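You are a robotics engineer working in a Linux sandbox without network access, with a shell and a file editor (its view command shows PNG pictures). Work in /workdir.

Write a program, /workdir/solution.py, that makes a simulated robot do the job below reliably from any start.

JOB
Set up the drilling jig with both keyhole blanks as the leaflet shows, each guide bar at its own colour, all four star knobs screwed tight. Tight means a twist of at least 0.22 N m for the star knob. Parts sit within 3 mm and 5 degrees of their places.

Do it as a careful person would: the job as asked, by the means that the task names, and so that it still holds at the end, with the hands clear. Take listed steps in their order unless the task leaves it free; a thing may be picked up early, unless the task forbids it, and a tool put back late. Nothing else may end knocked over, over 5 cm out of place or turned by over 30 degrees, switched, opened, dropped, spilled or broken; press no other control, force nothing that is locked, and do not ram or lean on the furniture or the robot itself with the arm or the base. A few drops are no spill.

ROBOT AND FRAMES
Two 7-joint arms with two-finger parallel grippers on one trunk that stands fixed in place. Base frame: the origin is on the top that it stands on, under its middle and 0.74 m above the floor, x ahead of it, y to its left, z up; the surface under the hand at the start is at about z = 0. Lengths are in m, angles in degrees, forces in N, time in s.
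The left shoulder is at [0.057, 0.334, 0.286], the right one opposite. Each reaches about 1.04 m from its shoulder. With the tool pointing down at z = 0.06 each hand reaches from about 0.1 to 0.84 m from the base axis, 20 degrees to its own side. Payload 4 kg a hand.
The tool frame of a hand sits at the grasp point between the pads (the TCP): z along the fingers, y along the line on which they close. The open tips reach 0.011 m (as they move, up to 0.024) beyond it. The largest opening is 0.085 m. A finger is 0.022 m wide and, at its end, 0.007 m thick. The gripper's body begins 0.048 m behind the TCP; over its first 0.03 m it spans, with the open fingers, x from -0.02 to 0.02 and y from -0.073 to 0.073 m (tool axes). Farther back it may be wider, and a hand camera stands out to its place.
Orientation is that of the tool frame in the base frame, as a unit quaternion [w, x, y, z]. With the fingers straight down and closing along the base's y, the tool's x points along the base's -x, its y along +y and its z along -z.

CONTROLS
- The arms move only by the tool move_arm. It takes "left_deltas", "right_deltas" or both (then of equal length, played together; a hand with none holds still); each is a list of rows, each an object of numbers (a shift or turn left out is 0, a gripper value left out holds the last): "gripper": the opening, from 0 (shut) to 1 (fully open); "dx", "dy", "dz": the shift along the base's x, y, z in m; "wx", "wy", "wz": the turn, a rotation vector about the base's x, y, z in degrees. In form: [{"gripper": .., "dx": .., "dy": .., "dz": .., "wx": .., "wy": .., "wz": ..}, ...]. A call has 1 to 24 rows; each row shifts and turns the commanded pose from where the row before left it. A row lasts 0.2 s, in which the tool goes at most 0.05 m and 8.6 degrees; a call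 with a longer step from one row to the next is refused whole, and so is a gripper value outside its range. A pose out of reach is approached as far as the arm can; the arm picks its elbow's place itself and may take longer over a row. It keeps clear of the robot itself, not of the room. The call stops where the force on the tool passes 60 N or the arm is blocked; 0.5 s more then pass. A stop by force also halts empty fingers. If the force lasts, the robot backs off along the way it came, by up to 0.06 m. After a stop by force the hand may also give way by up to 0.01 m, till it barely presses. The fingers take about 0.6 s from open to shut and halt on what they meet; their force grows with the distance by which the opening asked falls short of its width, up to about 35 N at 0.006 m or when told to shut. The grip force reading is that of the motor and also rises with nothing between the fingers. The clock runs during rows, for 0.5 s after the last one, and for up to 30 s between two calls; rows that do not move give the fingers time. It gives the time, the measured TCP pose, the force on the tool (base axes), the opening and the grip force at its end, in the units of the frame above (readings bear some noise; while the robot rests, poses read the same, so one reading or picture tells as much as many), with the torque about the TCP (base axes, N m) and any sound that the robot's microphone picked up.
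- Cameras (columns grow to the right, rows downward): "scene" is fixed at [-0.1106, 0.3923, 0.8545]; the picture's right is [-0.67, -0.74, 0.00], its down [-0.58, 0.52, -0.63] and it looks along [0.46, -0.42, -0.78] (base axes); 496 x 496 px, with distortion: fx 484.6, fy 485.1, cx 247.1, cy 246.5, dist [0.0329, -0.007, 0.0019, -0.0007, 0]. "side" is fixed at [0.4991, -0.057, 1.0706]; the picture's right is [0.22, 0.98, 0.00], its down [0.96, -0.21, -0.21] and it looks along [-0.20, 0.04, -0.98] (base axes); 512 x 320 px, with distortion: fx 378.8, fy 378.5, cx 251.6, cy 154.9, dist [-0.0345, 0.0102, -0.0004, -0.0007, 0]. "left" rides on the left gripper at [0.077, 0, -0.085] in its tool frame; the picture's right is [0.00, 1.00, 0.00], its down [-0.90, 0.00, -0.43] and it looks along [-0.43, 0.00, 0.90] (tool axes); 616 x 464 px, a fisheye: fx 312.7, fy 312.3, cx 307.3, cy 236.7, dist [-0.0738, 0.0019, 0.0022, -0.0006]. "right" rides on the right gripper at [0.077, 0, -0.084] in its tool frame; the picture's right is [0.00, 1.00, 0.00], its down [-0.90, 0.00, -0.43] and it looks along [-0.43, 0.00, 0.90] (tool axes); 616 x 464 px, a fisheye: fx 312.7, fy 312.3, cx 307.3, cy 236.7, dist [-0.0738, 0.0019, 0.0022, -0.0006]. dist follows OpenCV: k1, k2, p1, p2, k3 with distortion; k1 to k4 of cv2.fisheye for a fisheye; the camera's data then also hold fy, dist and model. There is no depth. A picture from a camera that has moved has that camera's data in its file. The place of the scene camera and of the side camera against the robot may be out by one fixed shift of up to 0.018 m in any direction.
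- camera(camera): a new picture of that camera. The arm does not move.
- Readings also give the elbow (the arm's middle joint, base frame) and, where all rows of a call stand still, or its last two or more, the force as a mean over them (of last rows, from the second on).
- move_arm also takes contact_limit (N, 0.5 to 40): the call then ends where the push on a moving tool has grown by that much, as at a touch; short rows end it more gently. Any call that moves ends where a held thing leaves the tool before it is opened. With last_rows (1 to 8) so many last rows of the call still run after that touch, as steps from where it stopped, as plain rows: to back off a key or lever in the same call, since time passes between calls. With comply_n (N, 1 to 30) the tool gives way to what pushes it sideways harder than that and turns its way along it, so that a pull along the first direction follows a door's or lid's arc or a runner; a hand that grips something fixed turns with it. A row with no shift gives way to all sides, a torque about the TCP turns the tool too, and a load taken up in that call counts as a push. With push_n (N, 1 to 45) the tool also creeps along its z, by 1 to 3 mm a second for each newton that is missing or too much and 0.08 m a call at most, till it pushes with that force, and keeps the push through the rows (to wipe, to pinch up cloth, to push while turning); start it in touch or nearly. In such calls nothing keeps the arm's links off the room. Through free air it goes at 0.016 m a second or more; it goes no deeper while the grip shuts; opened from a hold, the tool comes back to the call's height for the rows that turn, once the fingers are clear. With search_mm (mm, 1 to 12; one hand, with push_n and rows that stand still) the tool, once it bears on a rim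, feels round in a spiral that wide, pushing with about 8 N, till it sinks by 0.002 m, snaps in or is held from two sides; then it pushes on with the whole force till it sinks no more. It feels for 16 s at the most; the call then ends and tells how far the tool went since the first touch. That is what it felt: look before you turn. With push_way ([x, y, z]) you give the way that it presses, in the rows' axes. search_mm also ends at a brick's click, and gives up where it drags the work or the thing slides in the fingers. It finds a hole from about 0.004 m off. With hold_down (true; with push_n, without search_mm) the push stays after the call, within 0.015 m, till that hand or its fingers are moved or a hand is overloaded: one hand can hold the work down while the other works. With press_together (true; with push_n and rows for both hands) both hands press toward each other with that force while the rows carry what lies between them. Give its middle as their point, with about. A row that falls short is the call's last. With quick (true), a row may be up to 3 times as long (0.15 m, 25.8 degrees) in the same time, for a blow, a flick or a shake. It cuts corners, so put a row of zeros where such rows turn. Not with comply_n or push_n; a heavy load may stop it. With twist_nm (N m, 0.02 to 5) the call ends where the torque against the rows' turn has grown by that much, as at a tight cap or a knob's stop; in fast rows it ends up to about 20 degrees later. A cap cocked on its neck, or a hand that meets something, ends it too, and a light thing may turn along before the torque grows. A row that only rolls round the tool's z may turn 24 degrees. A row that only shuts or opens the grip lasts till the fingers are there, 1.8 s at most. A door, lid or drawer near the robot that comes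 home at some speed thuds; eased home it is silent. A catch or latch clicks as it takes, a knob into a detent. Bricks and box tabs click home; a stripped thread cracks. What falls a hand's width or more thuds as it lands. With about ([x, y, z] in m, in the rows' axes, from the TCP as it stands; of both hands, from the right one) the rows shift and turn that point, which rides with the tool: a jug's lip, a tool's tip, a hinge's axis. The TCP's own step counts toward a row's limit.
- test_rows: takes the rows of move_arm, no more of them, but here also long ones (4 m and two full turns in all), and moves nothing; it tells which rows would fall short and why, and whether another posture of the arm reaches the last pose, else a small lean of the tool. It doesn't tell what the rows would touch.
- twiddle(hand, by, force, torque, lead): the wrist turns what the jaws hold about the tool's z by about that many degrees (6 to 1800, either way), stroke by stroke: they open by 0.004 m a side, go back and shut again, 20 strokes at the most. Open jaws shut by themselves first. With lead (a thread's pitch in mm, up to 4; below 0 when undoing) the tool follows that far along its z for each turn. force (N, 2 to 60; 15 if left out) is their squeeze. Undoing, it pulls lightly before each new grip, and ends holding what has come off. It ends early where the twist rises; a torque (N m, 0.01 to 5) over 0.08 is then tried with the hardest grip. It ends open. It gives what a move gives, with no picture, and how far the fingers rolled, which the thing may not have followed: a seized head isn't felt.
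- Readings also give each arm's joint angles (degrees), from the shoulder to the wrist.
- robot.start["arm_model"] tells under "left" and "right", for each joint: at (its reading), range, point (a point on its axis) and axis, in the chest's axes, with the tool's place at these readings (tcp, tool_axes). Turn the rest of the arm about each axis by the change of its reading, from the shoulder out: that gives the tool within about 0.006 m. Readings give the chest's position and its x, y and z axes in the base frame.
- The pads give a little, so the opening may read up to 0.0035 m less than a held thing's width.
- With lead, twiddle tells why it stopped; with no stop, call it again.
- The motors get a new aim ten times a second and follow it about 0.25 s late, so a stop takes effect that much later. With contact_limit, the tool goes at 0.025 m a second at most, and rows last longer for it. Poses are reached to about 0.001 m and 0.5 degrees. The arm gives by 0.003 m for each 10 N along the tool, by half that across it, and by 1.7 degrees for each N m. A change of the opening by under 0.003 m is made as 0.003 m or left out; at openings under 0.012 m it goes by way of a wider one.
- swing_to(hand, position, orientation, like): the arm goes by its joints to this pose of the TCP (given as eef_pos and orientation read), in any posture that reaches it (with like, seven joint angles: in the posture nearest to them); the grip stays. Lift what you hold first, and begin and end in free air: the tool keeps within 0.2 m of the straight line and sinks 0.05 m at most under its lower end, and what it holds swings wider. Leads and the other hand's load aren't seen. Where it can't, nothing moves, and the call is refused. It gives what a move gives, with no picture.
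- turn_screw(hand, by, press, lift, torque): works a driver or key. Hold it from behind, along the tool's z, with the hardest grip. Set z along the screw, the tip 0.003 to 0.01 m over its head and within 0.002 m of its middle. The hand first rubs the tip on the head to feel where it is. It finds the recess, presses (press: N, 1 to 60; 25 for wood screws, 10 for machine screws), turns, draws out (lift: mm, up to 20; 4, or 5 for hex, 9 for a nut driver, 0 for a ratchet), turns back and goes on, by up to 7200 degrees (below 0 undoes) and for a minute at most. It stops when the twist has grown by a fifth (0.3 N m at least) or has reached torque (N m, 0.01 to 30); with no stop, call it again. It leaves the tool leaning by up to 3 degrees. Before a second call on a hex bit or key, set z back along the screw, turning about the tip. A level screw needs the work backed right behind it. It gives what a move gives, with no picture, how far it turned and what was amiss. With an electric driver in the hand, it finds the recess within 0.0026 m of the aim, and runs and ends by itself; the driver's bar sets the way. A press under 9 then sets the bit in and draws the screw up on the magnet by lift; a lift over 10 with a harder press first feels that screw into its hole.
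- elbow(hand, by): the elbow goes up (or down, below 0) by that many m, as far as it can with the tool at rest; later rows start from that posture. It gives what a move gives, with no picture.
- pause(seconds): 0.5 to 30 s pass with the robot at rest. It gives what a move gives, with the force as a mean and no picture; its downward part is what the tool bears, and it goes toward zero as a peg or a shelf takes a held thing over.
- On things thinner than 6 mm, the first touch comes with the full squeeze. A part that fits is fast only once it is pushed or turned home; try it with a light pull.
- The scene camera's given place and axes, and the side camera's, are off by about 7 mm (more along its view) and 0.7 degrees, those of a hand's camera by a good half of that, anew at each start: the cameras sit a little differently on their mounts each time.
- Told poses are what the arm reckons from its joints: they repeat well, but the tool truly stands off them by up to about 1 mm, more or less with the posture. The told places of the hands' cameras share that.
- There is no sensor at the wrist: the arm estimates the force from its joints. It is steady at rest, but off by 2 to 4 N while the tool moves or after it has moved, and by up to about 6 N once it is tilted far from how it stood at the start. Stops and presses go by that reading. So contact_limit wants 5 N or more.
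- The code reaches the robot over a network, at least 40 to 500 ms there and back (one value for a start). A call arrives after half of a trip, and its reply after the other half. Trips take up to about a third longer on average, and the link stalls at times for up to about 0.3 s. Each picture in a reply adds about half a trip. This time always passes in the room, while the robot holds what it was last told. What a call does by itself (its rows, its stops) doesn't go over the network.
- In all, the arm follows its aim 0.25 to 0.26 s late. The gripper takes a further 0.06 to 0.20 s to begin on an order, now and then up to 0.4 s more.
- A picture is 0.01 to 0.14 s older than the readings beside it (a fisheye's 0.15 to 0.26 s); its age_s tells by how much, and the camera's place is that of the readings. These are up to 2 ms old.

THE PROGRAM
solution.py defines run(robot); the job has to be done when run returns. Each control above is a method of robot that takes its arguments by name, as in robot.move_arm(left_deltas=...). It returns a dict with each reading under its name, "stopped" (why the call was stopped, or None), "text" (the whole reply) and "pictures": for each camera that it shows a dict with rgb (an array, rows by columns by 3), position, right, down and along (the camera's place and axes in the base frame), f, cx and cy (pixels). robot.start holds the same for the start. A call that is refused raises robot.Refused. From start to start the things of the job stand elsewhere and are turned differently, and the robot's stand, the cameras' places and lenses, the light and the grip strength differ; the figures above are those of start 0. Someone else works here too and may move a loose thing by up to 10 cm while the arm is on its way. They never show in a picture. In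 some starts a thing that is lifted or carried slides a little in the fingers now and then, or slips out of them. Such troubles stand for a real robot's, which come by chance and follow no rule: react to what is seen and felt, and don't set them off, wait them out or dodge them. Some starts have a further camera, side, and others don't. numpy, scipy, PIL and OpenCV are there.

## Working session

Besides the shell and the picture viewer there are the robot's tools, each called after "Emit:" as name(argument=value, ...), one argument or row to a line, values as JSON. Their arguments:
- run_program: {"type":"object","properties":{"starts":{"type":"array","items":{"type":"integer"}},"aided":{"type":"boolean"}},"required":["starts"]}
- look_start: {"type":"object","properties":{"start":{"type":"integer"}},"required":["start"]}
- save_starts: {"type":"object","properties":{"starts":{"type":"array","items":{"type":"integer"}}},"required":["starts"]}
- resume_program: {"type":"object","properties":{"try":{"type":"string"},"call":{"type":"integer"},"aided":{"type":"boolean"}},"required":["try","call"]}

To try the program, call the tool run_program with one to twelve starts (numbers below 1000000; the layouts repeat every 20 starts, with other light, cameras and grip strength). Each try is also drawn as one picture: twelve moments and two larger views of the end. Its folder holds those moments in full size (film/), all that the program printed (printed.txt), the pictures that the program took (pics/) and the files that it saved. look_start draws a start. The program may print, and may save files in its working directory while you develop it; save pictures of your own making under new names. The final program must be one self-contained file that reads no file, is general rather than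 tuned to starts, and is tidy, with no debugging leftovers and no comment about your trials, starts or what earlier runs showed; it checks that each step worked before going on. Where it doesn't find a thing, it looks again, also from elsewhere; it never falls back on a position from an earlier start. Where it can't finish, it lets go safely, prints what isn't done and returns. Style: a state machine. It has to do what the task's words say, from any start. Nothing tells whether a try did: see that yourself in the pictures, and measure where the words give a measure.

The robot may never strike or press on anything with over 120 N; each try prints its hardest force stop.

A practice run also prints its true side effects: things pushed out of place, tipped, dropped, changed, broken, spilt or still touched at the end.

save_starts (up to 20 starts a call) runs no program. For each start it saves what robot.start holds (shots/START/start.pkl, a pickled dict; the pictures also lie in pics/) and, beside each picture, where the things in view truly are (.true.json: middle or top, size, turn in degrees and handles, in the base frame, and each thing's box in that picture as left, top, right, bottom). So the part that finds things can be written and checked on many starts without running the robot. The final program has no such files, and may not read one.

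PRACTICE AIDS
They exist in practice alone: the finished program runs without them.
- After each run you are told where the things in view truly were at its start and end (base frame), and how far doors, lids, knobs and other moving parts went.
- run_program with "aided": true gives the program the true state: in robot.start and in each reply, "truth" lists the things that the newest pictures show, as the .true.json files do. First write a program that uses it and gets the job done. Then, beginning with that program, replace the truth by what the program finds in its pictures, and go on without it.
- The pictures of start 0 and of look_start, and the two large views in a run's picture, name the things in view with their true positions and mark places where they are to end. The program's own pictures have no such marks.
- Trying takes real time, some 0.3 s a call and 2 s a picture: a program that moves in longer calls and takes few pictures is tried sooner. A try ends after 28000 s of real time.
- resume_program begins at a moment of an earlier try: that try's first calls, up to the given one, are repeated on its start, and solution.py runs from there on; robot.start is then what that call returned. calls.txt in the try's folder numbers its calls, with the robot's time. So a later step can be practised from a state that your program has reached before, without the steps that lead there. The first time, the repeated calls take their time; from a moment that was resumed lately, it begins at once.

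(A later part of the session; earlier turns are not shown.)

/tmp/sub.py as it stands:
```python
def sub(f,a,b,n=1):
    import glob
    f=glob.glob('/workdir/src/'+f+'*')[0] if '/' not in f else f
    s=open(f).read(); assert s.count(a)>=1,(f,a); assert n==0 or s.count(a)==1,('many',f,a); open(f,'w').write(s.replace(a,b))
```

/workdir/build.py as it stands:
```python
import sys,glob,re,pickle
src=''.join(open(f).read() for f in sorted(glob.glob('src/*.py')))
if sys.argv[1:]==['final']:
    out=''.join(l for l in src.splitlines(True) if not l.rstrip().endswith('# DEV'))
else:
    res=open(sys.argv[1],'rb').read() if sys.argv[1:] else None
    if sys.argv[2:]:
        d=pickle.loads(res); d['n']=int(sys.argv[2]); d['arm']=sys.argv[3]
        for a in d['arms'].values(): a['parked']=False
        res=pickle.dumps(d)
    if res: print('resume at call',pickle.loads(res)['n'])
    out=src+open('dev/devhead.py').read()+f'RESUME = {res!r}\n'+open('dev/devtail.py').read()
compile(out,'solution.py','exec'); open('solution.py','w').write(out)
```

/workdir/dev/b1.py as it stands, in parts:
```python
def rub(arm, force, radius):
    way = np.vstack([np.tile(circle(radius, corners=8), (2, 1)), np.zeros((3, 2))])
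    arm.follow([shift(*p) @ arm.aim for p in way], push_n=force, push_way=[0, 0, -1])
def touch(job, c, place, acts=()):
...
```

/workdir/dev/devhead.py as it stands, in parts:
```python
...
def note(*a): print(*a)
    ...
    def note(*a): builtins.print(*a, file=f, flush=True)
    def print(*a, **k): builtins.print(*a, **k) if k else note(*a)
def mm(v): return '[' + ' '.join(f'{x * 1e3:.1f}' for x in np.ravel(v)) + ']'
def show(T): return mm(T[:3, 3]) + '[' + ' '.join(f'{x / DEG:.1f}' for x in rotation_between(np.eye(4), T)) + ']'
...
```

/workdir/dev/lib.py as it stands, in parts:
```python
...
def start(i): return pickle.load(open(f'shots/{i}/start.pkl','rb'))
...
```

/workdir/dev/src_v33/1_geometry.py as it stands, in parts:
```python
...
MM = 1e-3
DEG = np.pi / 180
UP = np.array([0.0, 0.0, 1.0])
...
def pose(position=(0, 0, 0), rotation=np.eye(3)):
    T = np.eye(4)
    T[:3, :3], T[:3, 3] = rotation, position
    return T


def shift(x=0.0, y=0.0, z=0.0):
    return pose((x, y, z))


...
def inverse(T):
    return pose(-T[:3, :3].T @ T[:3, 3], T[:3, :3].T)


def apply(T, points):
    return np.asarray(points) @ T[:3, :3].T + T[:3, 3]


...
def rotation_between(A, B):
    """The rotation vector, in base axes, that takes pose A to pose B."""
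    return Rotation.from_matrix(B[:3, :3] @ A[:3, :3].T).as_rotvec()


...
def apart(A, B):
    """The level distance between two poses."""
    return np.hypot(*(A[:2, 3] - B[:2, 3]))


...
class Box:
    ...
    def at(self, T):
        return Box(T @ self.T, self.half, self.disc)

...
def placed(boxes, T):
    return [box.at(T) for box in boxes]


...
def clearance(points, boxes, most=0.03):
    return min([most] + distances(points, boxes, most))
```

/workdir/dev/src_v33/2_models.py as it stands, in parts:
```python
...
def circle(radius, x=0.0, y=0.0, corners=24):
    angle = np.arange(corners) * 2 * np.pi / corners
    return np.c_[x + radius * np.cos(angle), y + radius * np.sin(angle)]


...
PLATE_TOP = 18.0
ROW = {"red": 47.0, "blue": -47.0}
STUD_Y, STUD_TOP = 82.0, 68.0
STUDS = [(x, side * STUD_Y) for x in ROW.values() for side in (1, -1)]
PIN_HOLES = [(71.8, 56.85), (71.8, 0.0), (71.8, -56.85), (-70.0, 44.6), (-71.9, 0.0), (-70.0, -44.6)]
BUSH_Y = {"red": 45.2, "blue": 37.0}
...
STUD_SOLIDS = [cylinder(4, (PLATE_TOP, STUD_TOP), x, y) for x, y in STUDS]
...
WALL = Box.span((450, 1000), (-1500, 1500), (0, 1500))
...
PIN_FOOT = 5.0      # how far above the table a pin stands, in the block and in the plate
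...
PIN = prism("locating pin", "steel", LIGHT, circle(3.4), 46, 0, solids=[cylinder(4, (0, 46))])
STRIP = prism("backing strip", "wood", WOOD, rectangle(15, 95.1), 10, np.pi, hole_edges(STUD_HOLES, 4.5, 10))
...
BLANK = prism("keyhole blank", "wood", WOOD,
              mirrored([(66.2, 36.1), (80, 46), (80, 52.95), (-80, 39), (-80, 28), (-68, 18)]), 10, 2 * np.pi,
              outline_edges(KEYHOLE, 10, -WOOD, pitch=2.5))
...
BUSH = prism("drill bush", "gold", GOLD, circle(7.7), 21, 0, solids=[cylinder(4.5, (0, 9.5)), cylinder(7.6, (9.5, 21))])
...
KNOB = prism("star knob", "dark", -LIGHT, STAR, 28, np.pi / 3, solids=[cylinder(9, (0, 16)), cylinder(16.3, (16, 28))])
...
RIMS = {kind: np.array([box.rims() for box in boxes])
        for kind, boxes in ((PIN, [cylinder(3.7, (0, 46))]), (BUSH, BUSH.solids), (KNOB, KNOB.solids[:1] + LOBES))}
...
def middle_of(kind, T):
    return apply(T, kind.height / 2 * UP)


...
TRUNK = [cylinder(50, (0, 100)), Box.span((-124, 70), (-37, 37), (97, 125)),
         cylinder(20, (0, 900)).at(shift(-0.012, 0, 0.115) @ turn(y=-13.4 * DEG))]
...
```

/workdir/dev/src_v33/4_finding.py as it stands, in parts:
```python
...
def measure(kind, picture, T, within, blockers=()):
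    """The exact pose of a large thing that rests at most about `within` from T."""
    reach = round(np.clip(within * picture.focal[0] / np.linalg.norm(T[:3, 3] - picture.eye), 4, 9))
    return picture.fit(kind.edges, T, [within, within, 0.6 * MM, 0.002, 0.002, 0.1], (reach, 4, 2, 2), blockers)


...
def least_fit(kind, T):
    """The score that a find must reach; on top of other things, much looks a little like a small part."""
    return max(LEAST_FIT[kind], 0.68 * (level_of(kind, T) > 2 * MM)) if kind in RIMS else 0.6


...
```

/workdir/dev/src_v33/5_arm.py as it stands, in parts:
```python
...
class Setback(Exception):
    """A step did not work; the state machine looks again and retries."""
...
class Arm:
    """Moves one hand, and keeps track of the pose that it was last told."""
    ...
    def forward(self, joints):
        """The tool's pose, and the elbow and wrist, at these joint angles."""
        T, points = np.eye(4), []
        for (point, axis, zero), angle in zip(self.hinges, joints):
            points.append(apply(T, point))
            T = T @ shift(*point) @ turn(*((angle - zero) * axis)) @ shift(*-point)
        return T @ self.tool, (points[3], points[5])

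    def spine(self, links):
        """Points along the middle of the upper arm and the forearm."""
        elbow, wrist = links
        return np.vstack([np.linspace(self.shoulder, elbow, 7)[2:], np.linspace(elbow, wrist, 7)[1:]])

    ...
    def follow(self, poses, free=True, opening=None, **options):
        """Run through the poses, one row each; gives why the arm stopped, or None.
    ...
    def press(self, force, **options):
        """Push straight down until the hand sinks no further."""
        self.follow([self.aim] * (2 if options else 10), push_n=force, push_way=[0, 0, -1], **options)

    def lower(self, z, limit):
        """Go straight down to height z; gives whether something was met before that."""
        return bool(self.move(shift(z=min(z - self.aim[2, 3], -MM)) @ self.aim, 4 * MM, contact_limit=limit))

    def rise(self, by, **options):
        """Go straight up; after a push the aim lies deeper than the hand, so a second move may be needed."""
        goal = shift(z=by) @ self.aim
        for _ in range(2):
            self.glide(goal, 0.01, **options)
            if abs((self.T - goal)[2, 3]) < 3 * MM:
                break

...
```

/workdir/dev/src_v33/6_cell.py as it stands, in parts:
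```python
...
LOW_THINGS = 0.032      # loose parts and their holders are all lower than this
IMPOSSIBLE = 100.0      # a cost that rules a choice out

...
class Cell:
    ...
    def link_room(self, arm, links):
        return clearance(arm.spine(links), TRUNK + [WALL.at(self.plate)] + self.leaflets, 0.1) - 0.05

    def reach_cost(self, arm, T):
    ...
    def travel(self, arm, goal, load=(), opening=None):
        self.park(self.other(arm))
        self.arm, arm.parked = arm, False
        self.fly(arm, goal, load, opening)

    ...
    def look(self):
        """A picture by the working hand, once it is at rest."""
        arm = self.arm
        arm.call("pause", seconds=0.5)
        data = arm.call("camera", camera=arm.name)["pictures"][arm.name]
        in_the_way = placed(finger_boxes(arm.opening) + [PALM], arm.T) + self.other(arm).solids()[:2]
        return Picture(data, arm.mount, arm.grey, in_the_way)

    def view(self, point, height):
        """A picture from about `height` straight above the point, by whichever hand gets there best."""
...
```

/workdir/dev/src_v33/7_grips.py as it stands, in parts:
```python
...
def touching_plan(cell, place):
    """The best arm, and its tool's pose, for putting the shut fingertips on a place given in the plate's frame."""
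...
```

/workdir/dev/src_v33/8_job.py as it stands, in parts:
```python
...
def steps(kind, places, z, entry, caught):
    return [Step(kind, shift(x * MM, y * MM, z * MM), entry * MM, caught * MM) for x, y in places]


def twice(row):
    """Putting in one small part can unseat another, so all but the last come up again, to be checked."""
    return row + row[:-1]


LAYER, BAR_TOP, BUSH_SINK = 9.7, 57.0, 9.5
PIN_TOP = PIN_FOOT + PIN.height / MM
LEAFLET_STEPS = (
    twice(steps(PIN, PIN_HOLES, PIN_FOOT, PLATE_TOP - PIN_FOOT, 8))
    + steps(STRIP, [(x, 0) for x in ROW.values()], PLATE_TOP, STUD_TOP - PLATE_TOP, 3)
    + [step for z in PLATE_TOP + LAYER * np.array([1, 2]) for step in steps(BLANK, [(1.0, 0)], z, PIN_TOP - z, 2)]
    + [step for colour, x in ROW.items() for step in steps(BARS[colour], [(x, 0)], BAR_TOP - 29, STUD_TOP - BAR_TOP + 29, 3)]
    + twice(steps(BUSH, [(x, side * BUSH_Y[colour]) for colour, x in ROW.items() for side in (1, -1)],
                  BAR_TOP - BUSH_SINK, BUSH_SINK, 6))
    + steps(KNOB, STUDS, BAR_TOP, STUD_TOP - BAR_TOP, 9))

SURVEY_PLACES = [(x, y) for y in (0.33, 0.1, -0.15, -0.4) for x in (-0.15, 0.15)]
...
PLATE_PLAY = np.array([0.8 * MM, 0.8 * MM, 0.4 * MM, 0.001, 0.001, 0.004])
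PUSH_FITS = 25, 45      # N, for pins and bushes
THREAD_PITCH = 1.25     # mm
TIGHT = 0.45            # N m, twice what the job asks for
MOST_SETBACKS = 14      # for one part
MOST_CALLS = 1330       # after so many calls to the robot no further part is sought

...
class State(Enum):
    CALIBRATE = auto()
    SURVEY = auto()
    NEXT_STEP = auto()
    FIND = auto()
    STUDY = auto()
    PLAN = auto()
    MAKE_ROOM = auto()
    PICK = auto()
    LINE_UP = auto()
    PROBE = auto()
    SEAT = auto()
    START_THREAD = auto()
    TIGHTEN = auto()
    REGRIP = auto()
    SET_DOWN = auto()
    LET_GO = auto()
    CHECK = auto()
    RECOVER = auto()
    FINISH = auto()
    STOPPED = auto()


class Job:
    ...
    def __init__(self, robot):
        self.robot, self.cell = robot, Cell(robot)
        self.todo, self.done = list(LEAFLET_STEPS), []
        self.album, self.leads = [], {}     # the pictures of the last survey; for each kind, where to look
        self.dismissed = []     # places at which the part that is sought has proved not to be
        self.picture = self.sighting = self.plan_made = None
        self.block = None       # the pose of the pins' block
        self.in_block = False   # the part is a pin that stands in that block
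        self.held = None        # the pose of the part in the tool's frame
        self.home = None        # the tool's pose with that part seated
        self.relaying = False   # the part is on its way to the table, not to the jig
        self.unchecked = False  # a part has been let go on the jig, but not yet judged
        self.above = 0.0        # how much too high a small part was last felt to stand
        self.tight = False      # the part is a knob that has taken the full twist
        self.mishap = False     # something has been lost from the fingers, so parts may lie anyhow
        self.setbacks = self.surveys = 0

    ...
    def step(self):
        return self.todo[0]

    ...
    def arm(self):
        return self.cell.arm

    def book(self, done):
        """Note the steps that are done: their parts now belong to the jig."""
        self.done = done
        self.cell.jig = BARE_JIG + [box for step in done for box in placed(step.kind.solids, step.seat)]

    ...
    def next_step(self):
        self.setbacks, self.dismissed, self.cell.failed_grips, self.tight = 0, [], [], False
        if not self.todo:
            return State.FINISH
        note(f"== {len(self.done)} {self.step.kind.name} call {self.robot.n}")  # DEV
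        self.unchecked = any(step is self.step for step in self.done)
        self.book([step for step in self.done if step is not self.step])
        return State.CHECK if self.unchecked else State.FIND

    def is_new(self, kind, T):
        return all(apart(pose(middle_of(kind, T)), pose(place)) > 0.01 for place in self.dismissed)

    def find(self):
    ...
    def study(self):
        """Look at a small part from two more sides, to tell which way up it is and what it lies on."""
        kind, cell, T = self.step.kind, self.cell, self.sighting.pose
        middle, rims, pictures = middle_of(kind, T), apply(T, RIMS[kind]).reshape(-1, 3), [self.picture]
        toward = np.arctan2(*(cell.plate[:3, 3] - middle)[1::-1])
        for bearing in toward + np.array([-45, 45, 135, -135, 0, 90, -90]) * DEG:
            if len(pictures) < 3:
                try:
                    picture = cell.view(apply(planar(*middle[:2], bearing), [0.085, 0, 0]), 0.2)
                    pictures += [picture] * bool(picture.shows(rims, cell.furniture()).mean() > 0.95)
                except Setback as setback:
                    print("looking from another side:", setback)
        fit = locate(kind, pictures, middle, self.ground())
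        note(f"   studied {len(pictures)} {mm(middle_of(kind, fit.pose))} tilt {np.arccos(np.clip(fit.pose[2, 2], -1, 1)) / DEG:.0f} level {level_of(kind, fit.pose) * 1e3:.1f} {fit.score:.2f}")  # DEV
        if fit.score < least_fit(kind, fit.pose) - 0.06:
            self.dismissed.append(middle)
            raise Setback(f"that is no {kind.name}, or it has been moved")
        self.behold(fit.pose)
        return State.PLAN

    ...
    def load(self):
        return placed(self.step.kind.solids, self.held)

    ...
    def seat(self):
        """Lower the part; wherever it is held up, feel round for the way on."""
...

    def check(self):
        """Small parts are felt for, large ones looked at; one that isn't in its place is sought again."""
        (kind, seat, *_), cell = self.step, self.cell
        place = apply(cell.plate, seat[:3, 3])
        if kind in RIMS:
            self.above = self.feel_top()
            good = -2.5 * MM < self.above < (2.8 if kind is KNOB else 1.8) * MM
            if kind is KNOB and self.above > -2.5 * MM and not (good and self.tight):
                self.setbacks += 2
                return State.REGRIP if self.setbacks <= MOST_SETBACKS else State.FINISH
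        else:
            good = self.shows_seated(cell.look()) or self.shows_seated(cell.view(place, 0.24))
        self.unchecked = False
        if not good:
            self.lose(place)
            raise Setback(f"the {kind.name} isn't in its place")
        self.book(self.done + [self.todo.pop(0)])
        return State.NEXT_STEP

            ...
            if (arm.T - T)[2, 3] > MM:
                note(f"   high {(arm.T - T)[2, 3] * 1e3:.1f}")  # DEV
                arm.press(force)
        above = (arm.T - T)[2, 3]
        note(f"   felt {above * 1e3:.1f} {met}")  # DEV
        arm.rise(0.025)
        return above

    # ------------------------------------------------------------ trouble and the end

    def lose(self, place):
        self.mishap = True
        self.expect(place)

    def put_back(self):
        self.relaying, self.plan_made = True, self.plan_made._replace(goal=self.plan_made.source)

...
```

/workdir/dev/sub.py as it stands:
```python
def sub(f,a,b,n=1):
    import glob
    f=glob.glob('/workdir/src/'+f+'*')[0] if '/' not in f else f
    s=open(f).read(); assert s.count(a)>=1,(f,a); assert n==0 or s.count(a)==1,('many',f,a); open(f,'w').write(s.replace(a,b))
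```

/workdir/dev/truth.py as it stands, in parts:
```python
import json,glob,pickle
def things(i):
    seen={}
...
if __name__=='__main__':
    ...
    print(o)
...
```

```bash
cd /workdir; python3 - <<'E'
import glob,re
for f in sorted(glob.glob('runs/03[1-3]*/notes.txt')):
    t=open(f).read(); o=[]
    for m in re.finditer(r"== (\d+) (locating pin|drill bush|star knob).*?(?=\n==|\Z)",t,re.S):
        fe=re.findall(r"felt (\S+)",m.group(0))
        o.append(m.group(2)[0]+(fe[-1] if fe else '')+('*' if 'high' in m.group(0) else ''))
    print(f[5:-10],' '.join(o))
E
for r in 103 106 107 110 114 115 117; do echo "-- $r"; grep -E "^[A-Z_]+:|^no |^looking|^parking|^survey" runs/033_start$r/notes.txt | cut -c1-130 | uniq -c; done; sed -n '/== 0/,/== 10/p' runs/033_start112/notes.txt | grep -E "^[A-Z_]+:|^no " | cut -c1-130
```

```text
031_start80 d-0.3* d-0.0 d-0.7* d-0.3* d-0.1 d-0.2 d-0.0
032_start82 l-0.2 l-0.3 l-0.2 l-0.2 l
033_start102 l-0.1 l
033_start103 l0.1 l0.1 l0.3 l0.3 l0.1 l-0.0 l0.5 l0.1 l0.3 l-0.0 l-0.0 d-0.2* d0.3 d-0.1* d-0.3* d0.3 d0.4 d0.2 s1.1 s1.0 s1.0 s0.4
033_start106 l-0.0 l-0.1 l-0.0 l-0.2 l-0.0 l-0.2 l-0.1 l-0.2 l-0.2 l-0.1 l-0.1 d-0.4* d-0.3* d-0.1* d-0.3 d-0.1 d-0.0 d-0.0 s0.6 s0.7 s0.6 s0.7
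033_start107 l-0.2 l-0.3 l-0.3 l-0.2 l-0.0 l-0.1 l-0.4 l-0.0 l-0.5 l-0.2 l-0.2 d-0.2* d-0.7* d-0.3 d-0.3 d-0.2 d-0.3 d-0.1 s0.6 s0.5 s0.6 s0.6
033_start110 l-0.2 l-0.1 l-0.3 l-0.3 l-0.2 l-0.2 l-0.2 l-0.1 l-0.4 l-0.1 l-0.1 d-0.8* d-0.2* d0.1 d0.1 d0.3 d0.2 d0.3 s1.0 s1.1 s0.7 s0.4
033_start112 l-0.7 l-0.4 l-0.4 l-0.4 l-0.4 l-0.3 l-0.2 l-0.5 l-0.8 l-0.6 l-0.3 d-0.0 d-0.1* d-0.0 d-0.5* d8.2*
033_start113 l0.3 l0.2 l0.2 l0.4 l0.1 l0.3 l0.3 l0.3 l0.1 l-0.0 l0.2
033_start114 l0.1 l-0.0 l-0.1 l-0.1 l-0.1 l-0.0 l-0.2 l-0.1 l-0.0 l-0.1 l-0.2 d-1.0* d-0.2 d-0.6* d-0.5* d-0.3 d-0.4 d-0.4 s0.6 s0.8 s0.8 s0.4
033_start115 l-0.8 l-0.5 l-0.6 l-0.5 l-0.5 l-0.4 l-0.7 l-0.5 l-0.6 l-0.6 l-0.5 d0.3* d0.2 d-0.8* d-0.5 d-0.3 d-0.7 d-0.5 s0.3 s0.4 s0.3 s0.4
033_start116 l0.1 l0.2 l0.4 l0.2 l0.2 l0.3 l0.1 l0.2 l0.2 l0.2 l0.1 d4.5*
033_start117 l-0.0 l0.3 l-0.0 l-0.1 l0.1 l0.2 l0.2 l0.1 l0.2 l-0.1 l-0.1 d-0.6* d-0.2 d-0.5* d0.1 d0.3 d0.2 d0.3 s1.1 s0.5 s0.6 s0.9
033_start118 l-0.3 l-0.0 l-0.2 l-0.2 l-0.2 l-0.4 l-0.4 l-0.5 l-0.2 l-0.3 l-0.3
-- 103
-- 106
      1 looking from elsewhere: stopped on the way: stopped (right hand): the arm was blocked (forearm on something outside); the commande
      1 PICK: the hand fell short
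      1 looking from elsewhere: the hand fell short
      1 START_THREAD: the thread hasn't caught
-- 107
      1 PICK: the hand fell short
-- 110
      1 PICK: the fingers didn't close on the blue guide bar
-- 114
      1 PICK: the fingers didn't close on the drill bush
-- 115
      1 PICK: stopped on the way: stopped in row 4 (left hand): the held thing left the tool; the commanded pose is now the measured one
      1 PICK: stopped on the way: stopped in row 4 (right hand): the held thing left the tool; the commanded pose is now the measured one
      1 START_THREAD: the thread hasn't caught
      1 PICK: stopped on the way: stopped in row 3 (right hand): the held thing left the tool; the commanded pose is now the measured one
-- 117
      1 PICK: the fingers didn't close on the drill bush
      1 no star knob is known of; looking over the table again
PICK: stopped on the way: stopped in row 3 (right hand): the held thing left the tool; the commanded pose is now the measured one
```

```bash
cd /workdir; grep -n -B6 -A10 "blocked" runs/033_start106/notes.txt | cut -c1-190; grep -n "blocked" runs/0[23]*/log.txt | cut -c1-60; n=$(grep "blocked" runs/033_start106/log.txt | head -1 | cut -d' ' -f1); grep -E "^($((n-4))|$((n-3))|$((n-2))|$((n-1))|$n|$((n+1))|$((n+2))) " runs/033_start106/log.txt | cut -c1-520; grep -n "fell short" runs/033_start106/notes.txt runs/033_start107/notes.txt; head -3 runs/033_start106/notes.txt
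```

```text
1-left camera: [0.9 -4.1 7.3] plate [214.8 123.3 0.2][-0.0 -0.1 -44.7] 0.17 3
2-right camera: [-3.7 0.6 -0.3] plate [215.1 124.1 -0.0][-0.0 -0.0 -44.8] 0.20 3
3:looking from elsewhere: stopped on the way: stopped (right hand): the arm was blocked (forearm on something outside); the commanded pose is now the measured one
4-== 0 locating pin call 76
5-   pin block [392.2 66.4 -0.1][0.0 -0.0 -44.8] 1.00 86
6-   plan left cost 0.1 grip [-0.0 0.0 52.1][0.0 -0.0 0.0]
7-   again [0.2 -0.0 0.0][0.0 0.0 0.2] 1.00 11
8-   gripped 8.1 off [0.1 -0.7 0.2][0.1 -0.1 -0.0]
9-   at seat [-0.3 0.1 0.2] 0.99 334 open 8.1 call 94
10-   down [-0.0 -0.3 -0.3] [0.2 -0.5 0.0] F [ 0.6 -1.2  2.1]
11-   felt -0.0 True
12-== 1 locating pin call 101
13-   pin block [392.1 66.4 0.1][-0.0 -0.0 135.4] 1.00 86
1 t=11.7 swing_to {'hand': 'right', 'position': [0.28, -0.33, 0.43], 'orientation': [0.0, 0.342, 0.94, -0.0], 'like': [0.0, -12.554, 0.0, 94.696, 0.0, 97.858, 140.0]} -> [279.4 -329.9 430.1] F [0.9, -1.6, -2.5] M [0.37, 0.09, -0.08] open 0.0853 q [-0.6, -12.6, 0.0, 94.7, -0.2, 97.9, 140.8] 
2 t=12.7 move_arm {'right_deltas': '1rows dx=0.6 dy=-0.0 dz=-0.1 wx=-0.1 wy=-0.1 wz=-0.3 g=None'} -> [280.5 -329.8 429.9] F [-0.4, -1.7, -1.5] M [0.08, 0.02, 0.21] open 0.0853 q [-0.6, -12.4, -0.1, 94.6, -0.1, 97.9, 140.3] 
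runs/033_start106/notes.txt:219:PICK: the hand fell short
runs/033_start106/notes.txt:221:looking from elsewhere: the hand fell short
runs/033_start107/notes.txt:78:PICK: the hand fell short
left camera: [0.9 -4.1 7.3] plate [214.8 123.3 0.2][-0.0 -0.1 -44.7] 0.17 3
right camera: [-3.7 0.6 -0.3] plate [215.1 124.1 -0.0][-0.0 -0.0 -44.8] 0.20 3
looking from elsewhere: stopped on the way: stopped (right hand): the arm was blocked (forearm on something outside); the commanded pose is now the measured one
```

```bash
cd /workdir; sed -n 1,62p runs/033_start106/log.txt | awk '$1>=26' | sed -E "s/'orientation': \[[^]]*\], //; s/M \[[^]]*\] //; s/(w[xyz]|d[xyz])=-?0\.[0-9] ?//g" | tr -d "'{}" | cut -c1-260; sed -n 214,226p runs/033_start106/notes.txt | cut -c1-150; sed -n 74,82p runs/033_start107/notes.txt | cut -c1-150
```

```text
26 camera right
27 t=77.7 swing_to hand: right, position: [0.215, 0.123, 0.19], like: [71.149, 29.118, 0.0, 90.188, 0.0, 60.694, -125.0] -> [215.2 123.2 189.7] F [0.2, -3.2, -1.4] open 0.0853 q [71.4, 29.2, 0.8, 90.2, -0.5, 60.7, -124.1] 
29 camera right
30 t=83.0 move_arm right_deltas: 3rows dx=54.7 dy=-26.6 g=None -> [270.2 96.1 190.1] F [-0.4, -2.4, -0.9] open 0.0853 q [64.4, 28.6, 1.5, 91.0, -1.0, 60.4, -116.3] 
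31 t=84.0 move_arm right_deltas: 1rows g=None -> [269.1 97.3 189.9] F [-0.2, -3.0, -1.2] open 0.0853 q [64.7, 28.7, 1.5, 90.8, -0.9, 60.5, -116.5] 
32 t=86.9 swing_to hand: right, position: [0.183, -0.096, 0.148], like: [62.044, 9.112, 0.0, 131.881, -0.0, 39.007, -79.921] -> [183.0 -95.5 148.1] F [-0.3, -0.4, -2.6] open 0.0853 q [57.9, 9.1, -4.6, 131.9, 1.0, 38.9, -81.2] 
33 t=89.7 swing_to hand: right, position: [0.048, -0.125, 0.215], like: [97.051, -3.121, 0.0, 128.66, 3.108, 59.658, -115.319] -> [47.4 -124.8 214.9] F [1.7, -1.9, -1.6] open 0.0853 q [92.8, -3.0, -4.1, 128.6, 2.9, 59.5, -114.8] 
34 t=92.3 swing_to hand: right, position: [-0.002, -0.212, 0.281], like: [132.059, -15.354, 0.0, 125.439, 6.216, 80.309, -150.716] -> [-1.7 -212.5 281.2] F [0.7, 1.2, -2.6] open 0.0853 q [125.2, -15.5, -5.0, 125.3, 5.6, 80.1, -148.3] 
35 t=93.5 move_arm right_deltas: 2rows dx=-14.0 dy=-35.9 g=1.0 -> [-15.6 -248.6 280.7] F [0.5, -1.0, -0.7] open 0.0853 q [126.0, -17.7, -11.3, 126.5, 1.7, 81.8, -153.7] 
37 camera right
38 t=99.0 swing_to hand: right, position: [0.19, -0.037, 0.281], like: [74.027, 9.958, 0.0, 101.82, 8.348, 77.202, -139.574] -> [190.3 -37.0 280.4] F [-0.1, -1.1, -0.7] open 0.0853 q [74.9, 9.9, 1.5, 101.9, 8.2, 77.0, -139.1] 
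39 t=100.0 move_arm right_deltas: 1rows g=1.0 -> [189.4 -36.1 281.5] F [-0.1, -1.9, -0.7] open 0.0853 q [75.1, 9.9, 1.4, 101.7, 8.2, 77.2, -139.3] 
41 camera right
42 t=103.8 move_arm right_deltas: 2rows dx=-25.3 dy=-15.1 g=None -> [163.3 -51.9 281.0] F [1.5, -2.2, -0.4] open 0.0853 q [77.2, 7.1, -0.2, 105.2, 8.0, 77.0, -143.0] 
43 t=104.8 move_arm right_deltas: 1rows g=None -> [163.7 -51.7 281.0] F [1.6, -2.2, -0.4] open 0.0853 q [77.1, 7.2, -0.2, 105.1, 7.9, 77.0, -142.9] 
44 t=109.5 swing_to hand: right, position: [-0.018, -0.11, 0.311], like: [114.82, -6.173, 0.7, 112.001, 3.831, 78.794, -69.927] -> [-17.3 -110.0 310.6] F [2.2, -2.8, -0.2] open 0.0853 q [110.4, -6.1, -3.4, 111.9, 3.6, 78.7, -69.4] 
45 t=114.2 swing_to hand: right, position: [-0.089, -0.249, 0.321], like: [151.17, -19.535, 0.0, 119.009, 0.0, 80.526, 2.703] -> [-88.7 -249.5 321.0] F [1.4, 0.2, 0.2] open 0.0853 q [145.1, -19.6, -4.0, 119.0, -1.1, 80.5, 5.1] 
46 t=123.0 swing_to hand: right, position: [-0.21, -0.18, 0.389], like: [150.685, -0.672, 0.0, 92.18, -0.0, 88.493, -150.723] -> [-209.9 -179.2 388.4] F [0.8, -2.3, -3.2] open 0.0853 q [140.2, -0.4, -10.2, 92.0, -0.1, 88.4, -150.2] 
47 t=124.9 swing_to hand: right, position: [-0.231, -0.057, 0.281], like: [142.883, 20.334, 0.0, 87.591, 7.863, 81.327, -141.24] -> [-230.8 -57.1 280.6] F [1.9, -0.2, -1.2] open 0.0853 q [141.0, 20.5, -2.3, 87.4, 8.5, 81.5, -141.8] 
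48 t=125.9 move_arm right_deltas: 1rows g=1.0 -> [-230.8 -57.2 280.5] F [1.4, -0.5, -0.2] open 0.0853 q [141.0, 20.4, -2.4, 87.6, 8.7, 81.3, -141.5] 
50 camera right
51 t=132.2 swing_to hand: right, position: [-0.036, -0.247, 0.33], like: [138.821, -26.332, 0.0, 120.641, -0.0, 85.691, -134.228] -> [-42.0 -241.1 329.1] F [1.1, -2.3, -1.8] open 0.0853 q [131.9, -23.9, -3.4, 119.6, -1.2, 85.5, -130.2] 
52 t=147.8 swing_to hand: right, position: [0.033, -0.131, 0.334], like: [97.253, -15.161, 0.0, 114.0, 0.0, 81.161, 152.986] -> [33.1 -131.5 334.2] F [0.8, -1.9, -1.4] open 0.0853 q [97.8, -15.2, 0.5, 114.0, -0.1, 81.3, 153.1] 
53 t=162.2 swing_to hand: right, position: [0.165, 0.089, 0.159], like: [75.814, 26.183, 0.0, 102.197, -0.0, 51.62, -113.581] -> [164.1 89.4 158.9] F [0.4, -2.4, -0.3] open 0.0853 q [75.8, 26.3, 0.0, 102.0, 0.0, 51.9, -113.4] 
54 t=171.5 swing_to hand: right, position: [0.043, 0.082, 0.302], like: [85.563, 9.315, 0.0, 98.449, -9.994, 64.631, 52.645] -> [43.5 82.6 302.7] F [1.0, -2.3, -0.8] open 0.0853 q [82.4, 9.5, -3.6, 98.2, -9.1, 64.7, 51.8] 
55 t=172.7 move_arm right_deltas: 1rows dz=-21.9 g=1.0 -> [43.2 81.6 280.3] F [1.7, -2.0, -1.1] open 0.0853 q [81.9, 10.2, -4.0, 101.7, -9.6, 60.2, 52.8] 
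57 camera right
58 t=177.5 swing_to hand: right, position: [0.39, 0.032, 0.281], like: [42.198, 19.972, 0.0, 88.129, -9.579, 63.806, 49.533] -> [389.9 31.5 280.5] F [0.6, -1.6, -1.0] open 0.0853 q [41.6, 20.1, -0.4, 88.0, -9.6, 64.0, 49.6] 
59 t=178.5 move_arm right_deltas: 1rows g=1.0 -> [389.9 31.9 281.3] F [0.2, -1.8, 0.5] open 0.0853 q [41.8, 19.7, -0.4, 88.4, -9.4, 63.3, 49.5] 
61 camera right
62 t=183.0 swing_to hand: right, position: [0.201, 0.247, 0.281], like: [72.319, 33.675, 0.0, 65.915, -8.071, 71.304, 41.747] -> [200.3 247.1 280.4] F [0.6, -1.2, 1.5] open 0.0853 q [70.9, 33.8, -2.4, 65.9, -6.6, 71.2, 40.8] 
63 t=184.0 move_arm right_deltas: 1rows g=1.0 -> [202.1 247.5 280.9] F [1.5, -1.3, 1.0] open 0.0853 q [70.7, 33.9, -2.4, 65.6, -6.7, 71.3, 40.9] 
65 camera right
66 t=189.4 swing_to hand: right, position: [0.512, 0.213, 0.281], like: [50.824, 51.707, 0.0, 31.528, 1.486, 84.857, -7.113] -> [512.5 212.0 280.6] F [1.8, -3.0, -0.4] open 0.0853 q [51.1, 52.0, 1.7, 31.0, -0.1, 85.4, -6.5] 
67 t=190.4 move_arm right_deltas: 1rows g=1.0 -> [512.1 213.1 281.8] F [1.7, -1.6, -1.0] open 0.0853 q [51.3, 51.4, 1.8, 32.0, 0.2, 84.4, -6.5] 
69 camera right
70 t=195.2 swing_to hand: right, position: [0.469, -0.07, 0.414], like: [33.15, 19.423, 0.9, 63.398, 0.05, 91.129, -10.75] -> [468.9 -70.3 413.9] F [1.4, -0.6, -0.6] open 0.0853 q [34.0, 19.3, 2.5, 63.6, -0.7, 90.9, -10.2] 
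71 t=197.7 swing_to hand: right, position: [0.273, -0.273, 0.43], like: [15.0, -12.554, 0.0, 94.696, -0.0, 97.858, -15.0] -> [271.9 -273.6 429.5] F [2.7, -1.7, 0.2] open 0.0853 q [15.0, -12.6, 0.4, 94.8, 0.0, 97.9, -14.6] 
72 t=200.9 move_arm right_deltas: 1rows g=None -> [273.4 -271.9 430.7] F [3.6, -3.0, -0.2] open 0.0853 q [15.1, -12.3, 0.2, 94.4, 0.0, 98.1, -14.8] 
73 t=233.9 swing_to hand: left, position: [0.33, 0.52, 0.281], like: [-44.605, 9.453, 0.0, 102.458, -10.389, 74.952, 126.423] -> [330.6 519.4 281.2] F [1.6, -1.8, 1.2] open 0.0853 q [-42.8, 9.3, 2.1, 102.6, -10.6, 75.0, 126.9] 
74 t=239.2 move_arm left_deltas: 1rows dy=1.0 g=1.0 -> [328.9 521.2 280.8] F [1.5, -1.0, 1.7] open 0.0853 q [-43.2, 9.4, 2.3, 102.5, -10.8, 75.1, 127.4] 
76 camera left
   twiddle [0.4 0.1 2.5] 450.0 the twist at the wrist rose to the torque asked for
   felt 0.6 True
== 19 star knob call 696
   star knob [135.6 -277.5 0.0][0.0 0.0 28.8] 0.78 1
   plan left cost 7.0 grip [-5.8 0.0 44.2][0.0 -30.0 0.0] relay to [144.7 -100.3 0.0][-0.0 -0.0 -150.0]
PICK: the hand fell short
   recover call 719 at [132.2 -268.1 93.7][-24.0 -23.2 -88.7] open 36.8
looking from elsewhere: the hand fell short
   star knob [135.5 -277.9 0.0][0.0 0.0 28.4] 0.74 1
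   studied 3 [135.5 -277.9 14.0] tilt 0 level 0.0 0.71
   plan left cost 7.3 grip [-8.8 0.0 43.4][0.0 -10.0 0.0] relay to [130.3 -66.2 0.0][-0.0 -0.0 -150.0]
   again [0.9 -0.2 0.0][0.0 0.0 0.0] 0.74 1
   gripped 30.4 off [0.2 0.8 0.1][-0.0 0.2 0.0]
   check [0.1 0.3 -0.6][0.0 -0.0 -0.1] 0.90 101
== 7 backing strip call 311
   backing strip [237.2 -385.4 -0.4][-0.0 -0.0 17.6] 1.00 156
   plan left cost 6.5 grip [-0.0 22.0 25.3][0.0 -0.0 90.0]
PICK: the hand fell short
   recover call 326 at [230.5 -364.6 91.9][0.0 0.1 107.7] open 37.6
   backing strip [237.3 -384.7 -0.4][0.0 -0.0 -162.4] 0.99 156
   plan left cost 4.6 grip [0.0 -23.8 26.9][7.9 7.9 -89.8]
   again [-0.1 -0.3 -0.1][0.0 -0.0 -0.0] 1.00 156
```

View /workdir/runs/033_start106/film.png

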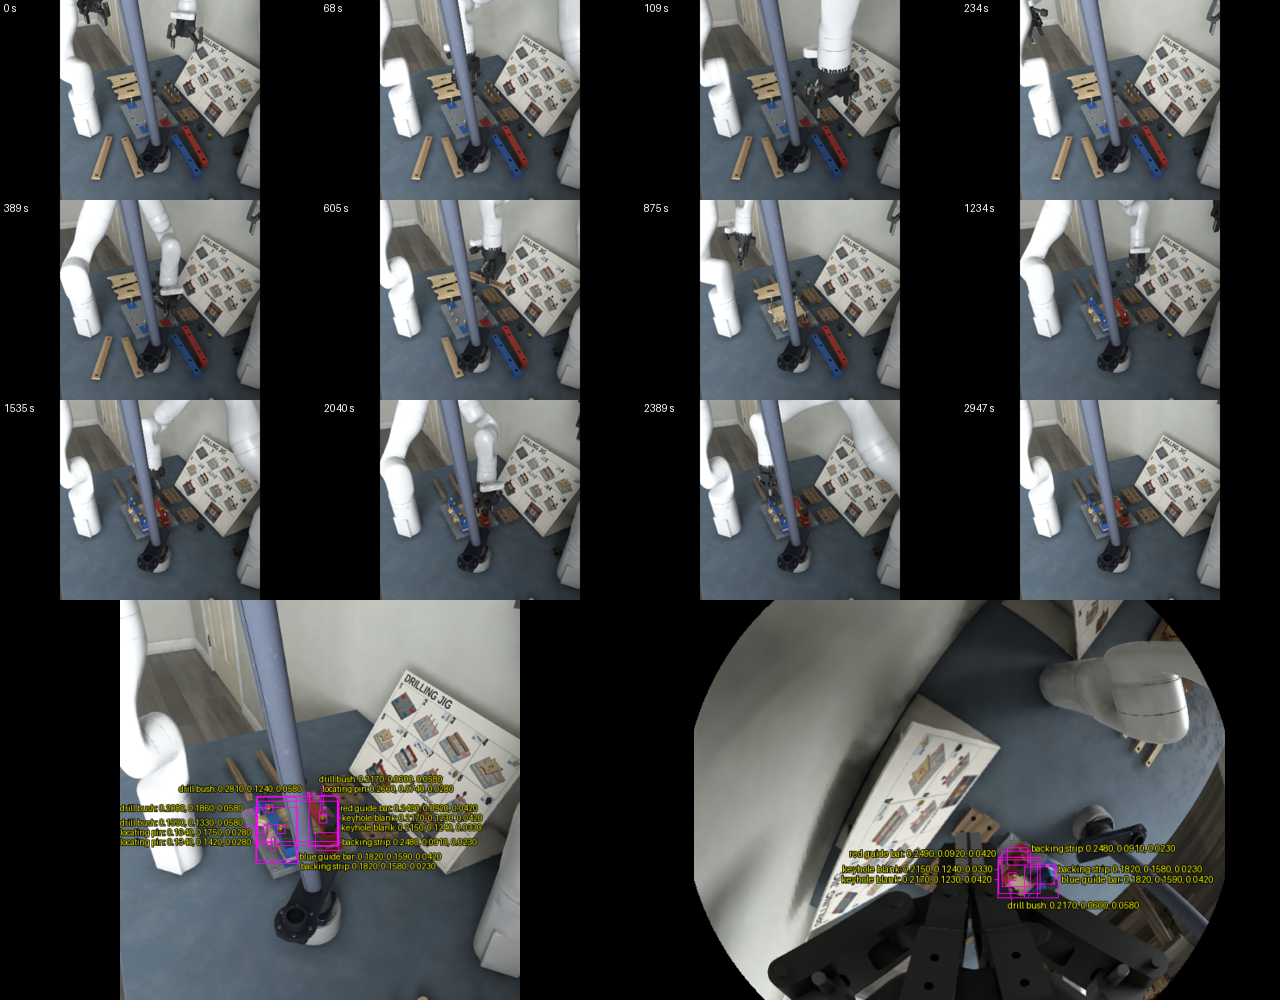

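```bash
cd /workdir; cat dev/mock.py | head -30; cat > dev/t45.py <<'E'
import sys;sys.path.insert(0,'dev')
from lib import *
import re,glob
class R: pass
for f in sorted(glob.glob('runs/0[23]*/log.txt')):
    d=f[:-8]
    try: cal=pickle.load(open(d+'/cal.pkl','rb'))
    except: continue
    s=int(d.split('start')[1]); r=R(); r.start=start(s%20)
    arms={n:Arm(r,dict(r.start),n) for n in ('left','right')}
    best=(-1,)
    for l in open(f):
        m=re.search(r" q (\[.*?\])",l)
        if not m: continue
        n='left' if 'left' in l[:60] else 'right'
        q=np.array(eval(m.group(1)))*DEG
        e=apply(inverse(cal['plate']),arms[n].forward(q)[1][0])
        best=max(best,(round(e[0],3),l.split()[0],n,np.round(e,2).tolist()))
    if best[0]>0.3: print(d,s%20,best)
E
python3 dev/t45.py
```

```text
import sys;sys.path.insert(0,'dev')
from lib import *
class Mock:
    class Refused(Exception): pass
    def __init__(s,i):
        s.start=start(i); s.cell=None; s.calls=0; s.q={}
    def out(s,arm,T,q,g=None):
        x,y,z,w=Rotation.from_matrix(T[:3,:3]).as_quat(); n=arm.name; s.calls+=1
        r={n+'_eef_pos':T[:3,3].tolist(),n+'_orientation':[w,x,y,z],n+'_joint angles':(q/DEG).tolist(),'stopped':None}
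        if g is not None: r[n+'_opening']=g*0.085
        return r
    def arm(s,n): return [a for a in s.cell.arms if a.name==n][0]
    def swing_to(s,hand,position,orientation,like):
        a=s.arm(hand); w,*v=orientation
        return s.out(a,pose(position,Rotation.from_quat(v+[w]).as_matrix()),np.array(like)*DEG)
    def move_arm(s,**k):
        n='left' if 'left_deltas' in k else 'right'; a=s.arm(n); T=a.T; g=None
        for r in k[n+'_deltas']:
            T=pose(T[:3,3]+[r['dx'],r['dy'],r['dz']],(turn(r['wx']*DEG,r['wy']*DEG,r['wz']*DEG)@T)[:3,:3]); g=r.get('gripper',g)
        return s.out(a,T,a.joints+wrap(a.posture(T).joints-a.joints),g)
def mock_cell(i,run=None,plate=None):
    m=Mock(i); c=Cell(m); m.cell=c; c.look=lambda: None
    if run:
        d=pickle.load(open(f'runs/{run}/cal.pkl','rb')); c.plate=d['plate']; c.found=[Box(*b) for b in d['leaflets']]
    for a in c.arms: a.calibrated=True; a.plate=c.plate
    return c
runs/024_start66 6 (np.float64(0.384), '51', 'right', [0.38, -0.43, 0.67])
runs/033_start106 6 (np.float64(0.381), '51', 'right', [0.38, -0.44, 0.67])
```

```bash
cd /workdir; grep -c blocked runs/024_start66/notes.txt; python3 - <<'E'
import sys,re; sys.path.insert(0,'dev')
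from sub import sub
s=open('src/8_job.py').read()
a=s.index('    def check(self):'); b=s.index('    # ------------------------------------------------------------ trouble and the end')
new='''    # ------------------------------------------------------------ checking one part

    def check(self):
        """Large parts are looked at; all but the flat ones are then felt for."""
        (kind, seat, *_), cell = self.step, self.cell
        if kind in RIMS or self.shows_seated(cell.look()) or self.shows_seated(cell.view(apply(cell.plate, seat[:3, 3]), 0.24)):
            return State.TICK_OFF if kind in (STRIP, BLANK) else State.FEEL
        return State.MISSING

    def shows_seated(self, picture):
        kind, T = self.step.kind, self.arm.plate @ self.step.seat
        fit = measure(kind, picture, T, 5 * MM, placed(STUD_SOLIDS, self.arm.plate))
        note(f"   check {show(inverse(T) @ fit.pose)} {fit.score:.2f} {fit.count}")  # DEV
        too_high = abs((fit.pose - T)[2, 3]) - (1 if kind in (STRIP, BLANK) else 4) * MM
        off = max(apart(fit.pose, T), too_high, 0.04 * abs(rotation_between(T, fit.pose)[2]))
        return fit.score > 0.5 and off < min(2.0 + 0.3 * self.setbacks, 2.8) * MM

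    def feel(self):
        """Put the shut fingertips on the part to learn how high it stands."""
        kind, seat, *_ = self.step
        arm, self.touch = touching_plan(self.cell, apply(seat, kind.height * UP))
        self.cell.travel(arm, shift(z=0.017) @ self.touch, opening=0.0)
        for _ in range(2):      # the first stop may be a false one
            if (arm.T - self.touch)[2, 3] > NEARLY_HOME:
                arm.lower(self.touch[2, 3] - 4 * MM, 6)
        self.above = (arm.T - self.touch)[2, 3]
        note(f"   felt {self.above * 1e3:.1f}")  # DEV
        too_high = self.above > (2.8 if kind is KNOB else min(0.9 + 0.3 * self.presses, 1.8)) * MM
        if too_high and kind is not KNOB and self.above < NEARLY_HOME:
            return State.PRESS_HOME
        arm.rise(0.025)
        if kind is KNOB and self.above > -2.5 * MM and (too_high or not self.tight):
            self.setbacks += 2
            return State.REGRIP if self.setbacks <= MOST_SETBACKS else State.FINISH
        return State.MISSING if too_high or self.above < -2.5 * MM else State.TICK_OFF

    def press_home(self):
        """Press on a part that stands too high; rubbing frees one that is wedged or has caught on an edge."""
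        arm, self.presses = self.arm, self.presses + 1
        if self.step.kind not in RIMS or self.presses > 2:
            arm.rub(8 + 2 * self.presses, 2.5 * MM)
        for force in PUSH_FITS:
            if (arm.T - self.touch)[2, 3] > 0.7 * MM:
                arm.press(force)
        note(f"   pressed {mm((arm.T - self.touch)[:3, 3])}")  # DEV
        arm.rise(0.025)
        return State.FEEL if self.presses < MOST_PRESSES else State.FINISH

    def tick_off(self):
        self.book(self.done + [self.todo.pop(0)])
        return State.NEXT_STEP

    def missing(self):
        self.unchecked = False
        self.lose(apply(self.cell.plate, self.step.seat[:3, 3]))
        raise Setback(f"the {self.step.kind.name} isn't in its place")

'''
open('src/8_job.py','w').write(s[:a]+new+s[b:])
sub('8','''    CHECK = auto()
''','''    CHECK = auto()
    FEEL = auto()
    PRESS_HOME = auto()
    TICK_OFF = auto()
    MISSING = auto()
''')
sub('8','''PUSH_FITS = 25, 45      # N, for pins and bushes
''','''NEARLY_HOME = 8 * MM    # a part that stands too high by less than this is pressed on, never pulled out
PUSH_FITS = 25, 45      # N
''')
sub('8','''MOST_SETBACKS = 14      # for one part
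''','''MOST_SETBACKS, MOST_PRESSES = 14, 9     # for one part
''')
sub('8','''        self.relaying = False   #''','''        self.touch = None       # the tool's pose with the fingertips on the seated part
        self.relaying = False   #''')
sub('8','how much too high a small part was last felt','how much too high the part was last felt')
sub('8','self.setbacks = self.surveys = 0','self.setbacks = self.presses = self.surveys = 0')
sub('8','''        self.setbacks, self.dismissed, self.cell.failed_grips, self.tight = 0, [], [], False
''','''        self.setbacks, self.presses, self.dismissed, self.cell.failed_grips, self.tight = 0, 0, [], [], False
''')
sub('8','''        return all(apart(pose(middle_of(kind, T)), pose(place)) > 0.01 for place in self.dismissed)
''','''        seated = [apply(self.cell.plate, step.seat[:3, 3]) for step in self.done if step.kind is kind and kind in RIMS]
        return all(apart(pose(middle_of(kind, T)), pose(place)) > 0.01 for place in self.dismissed + seated)
''')
sub('8','if fit.score < least_fit(kind, fit.pose) - 0.06:','if fit.score < least_fit(kind, fit.pose) - 0.06 or not self.is_new(kind, fit.pose):')
sub('8','''def twice(row):
    """Putting in one small part can unseat another, so all but the last come up again, to be checked."""
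    return row + row[:-1]


''','')
sub('8','''LEAFLET_STEPS = (
    twice(steps(PIN, PIN_HOLES, PIN_FOOT, PLATE_TOP - PIN_FOOT, 8))
''','''PIN_STEPS = steps(PIN, PIN_HOLES, PIN_FOOT, PLATE_TOP - PIN_FOOT, 8)
BUSH_STEPS = steps(BUSH, [(x, side * BUSH_Y[colour]) for colour, x in ROW.items() for side in (1, -1)],
                   BAR_TOP - BUSH_SINK, BUSH_SINK, 6)
# Putting on one part can unseat another, so pins and bushes come up more than once, to be checked.
LEAFLET_STEPS = (
    PIN_STEPS + PIN_STEPS[:-1]
''')
sub('8','''    + twice(steps(BUSH, [(x, side * BUSH_Y[colour]) for colour, x in ROW.items() for side in (1, -1)],
                  BAR_TOP - BUSH_SINK, BUSH_SINK, 6))
    + steps(KNOB, STUDS, BAR_TOP, STUD_TOP - BAR_TOP, 9))
''','''    + BUSH_STEPS + BUSH_STEPS[:-1]
    + steps(KNOB, STUDS, BAR_TOP, STUD_TOP - BAR_TOP, 9) + BUSH_STEPS)
''')
sub('5','''    def lower(self, z, limit):''','''    def rub(self, force, radius):
        """Go twice round a small circle while pushing down."""
        way = np.vstack([np.tile(circle(radius, corners=8), (2, 1)), np.zeros((3, 2))])
        self.follow([shift(*point) @ self.aim for point in way], push_n=force, push_way=[0, 0, -1])

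    def lower(self, z, limit):''')
sub('6','''        return clearance(arm.spine(links), TRUNK + [WALL.at(self.plate)] + self.leaflets, 0.1) - 0.05
''','''        wall = WALL.at(self.plate @ shift(-ELBOW_ROOM))
        return clearance(arm.spine(links), TRUNK + [wall] + self.leaflets, 0.1) - 0.05
''')
sub('6','''IMPOSSIBLE = 100.0 ''','''ELBOW_ROOM = 0.06       # the links keep this much further from the wall
IMPOSSIBLE = 100.0 ''')
E
python3 build.py; cat dev/dry.py | head -50; sed -n 1,3p dev/lib.py
```

```text
1
import sys;sys.path.insert(0,'dev')
from mock import *
def layout(i):
    T=truth.things(i); by=lambda n:[t for t in T if t['name']==n]
    b=min(by('keyhole blank'),key=lambda t:t['centre'][1]); yaw=(b['yaw']+90)*DEG
    plate=planar(*b['centre'][:2],yaw)@shift(0.0135,-0.193)
    def P(t): return planar(*t['centre'][:2],(t['yaw']+90)*DEG,t['foot_top_z'][0] if not t['tilt'] else 0)
    parts={PIN:[P(t) for t in by('locating pin')],STRIP:[P(t) for t in by('backing strip')],BLANK:[P(t) for t in by('keyhole blank')],
      BARS['red']:[P(t) for t in by('red guide bar')],BARS['blue']:[P(t) for t in by('blue guide bar')],
      BUSH:[P(t)@resting(BUSH,90 if t['tilt'] else 0) for t in by('drill bush')]}
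    rg=np.random.default_rng(i)
    parts[KNOB]=[plate@planar(x*MM,y*MM,rg.uniform(0,1)) for x,y in [(185,220),(180,-170),(225,-290),(100,330)]]
    return plate,parts
def dry(i):
    c=mock_cell(i); plate,parts=layout(i); c.plate=plate
    for a in c.arms: a.plate=plate
    out=[]; t0=time.time()
    def attempt(name,f):
        t=time.time(); n=c.robot.calls
        try: r=f()
        except Setback as e: out.append(f'{name} FAILED {e};'); return None
        if time.time()-t>8: out.append(f'{name} slow {time.time()-t:.0f};')
        return r or True
    for a in c.arms:
        toward = unit(np.r_[(a.shoulder - plate[:3, 3])[:2], 0])
        places = [np.r_[plate[:2, 3], 0.19] + toward * d for d in (0, 0.03, -0.03, 0.06, -0.06, 0.09, 0.12, 0.15)]
        places = [p for p in places if a.posture(tool_pose(p, 0)).slack > 0.03]
        attempt('cal'+a.name,lambda:c.travel(a,tool_pose(places[0],a.bearing(tool_pose(places[0],0))+np.pi-a.sense*125*DEG),opening=0.085))
    for p in sorted(apply(plate,[np.r_[p,0] for p in SURVEY_PLACES]),key=lambda p:np.linalg.norm(p-c.arm.shoulder)):
        attempt(f'survey{mm(apply(inverse(plate),p)[:2])}',lambda:c.view(p,0.38))
    c.leaflets=[Box.span((0,335),e,(-150,0)).at(plate@shift(x)@LEAFLET_LEAN) for x,e in ((0.226,(-250,220)),(0.212,(-934,-500)))]
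    for n,s in enumerate(LEAFLET_STEPS):
        T=parts[s.kind].pop(0); name=f'{n}{s.kind.name.split()[-1]}'
        c.pins=[b.at(o) for o in parts[PIN] for b in PIN.solids]
        attempt(name+' view',lambda:c.view(T[:3,3]*[1,1,0],0.2 if s.kind.period<2 else 0.23))
        t=time.time(); p=seating_plan(c,s.kind,Sighting(T,None,[]),plate@s.seat)
        if time.time()-t>10: out.append(f'{name} plan slow {time.time()-t:.0f};')
        if p is None: out.append(f'{name} NO PLAN;')
        else:
            a=p.arm; G=p.source@p.grip.tool
            if p.cost>9: out.append(f'{name} cost {p.cost:.0f};')
            if attempt(name+' hover',lambda:c.travel(a,HOVER@G,opening=p.grip.width+2*p.grip.gap)):
                a.glide(G,opening=p.grip.width); a.rise(0.03); H=p.goal@p.grip.tool
                if attempt(name+' carry',lambda:c.travel(a,shift(z=s.entry+0.015)@H,placed(s.kind.solids,inverse(p.grip.tool)))):
                    a.glide(H); a.rise(0.035)
        c.jig=c.jig+placed(s.kind.solids,s.seat)
    for a in c.arms: attempt('park',lambda:c.park(a))
    print(i,f'{time.time()-t0:.0f}s calls {c.robot.calls}',*out,flush=True)
if __name__=='__main__':
    for i in map(int,sys.argv[1:]): dry(i)
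import sys,time,glob,json,pickle,os;sys.path.insert(0,'dev')
from cam import save,grid as tile
import truth
```

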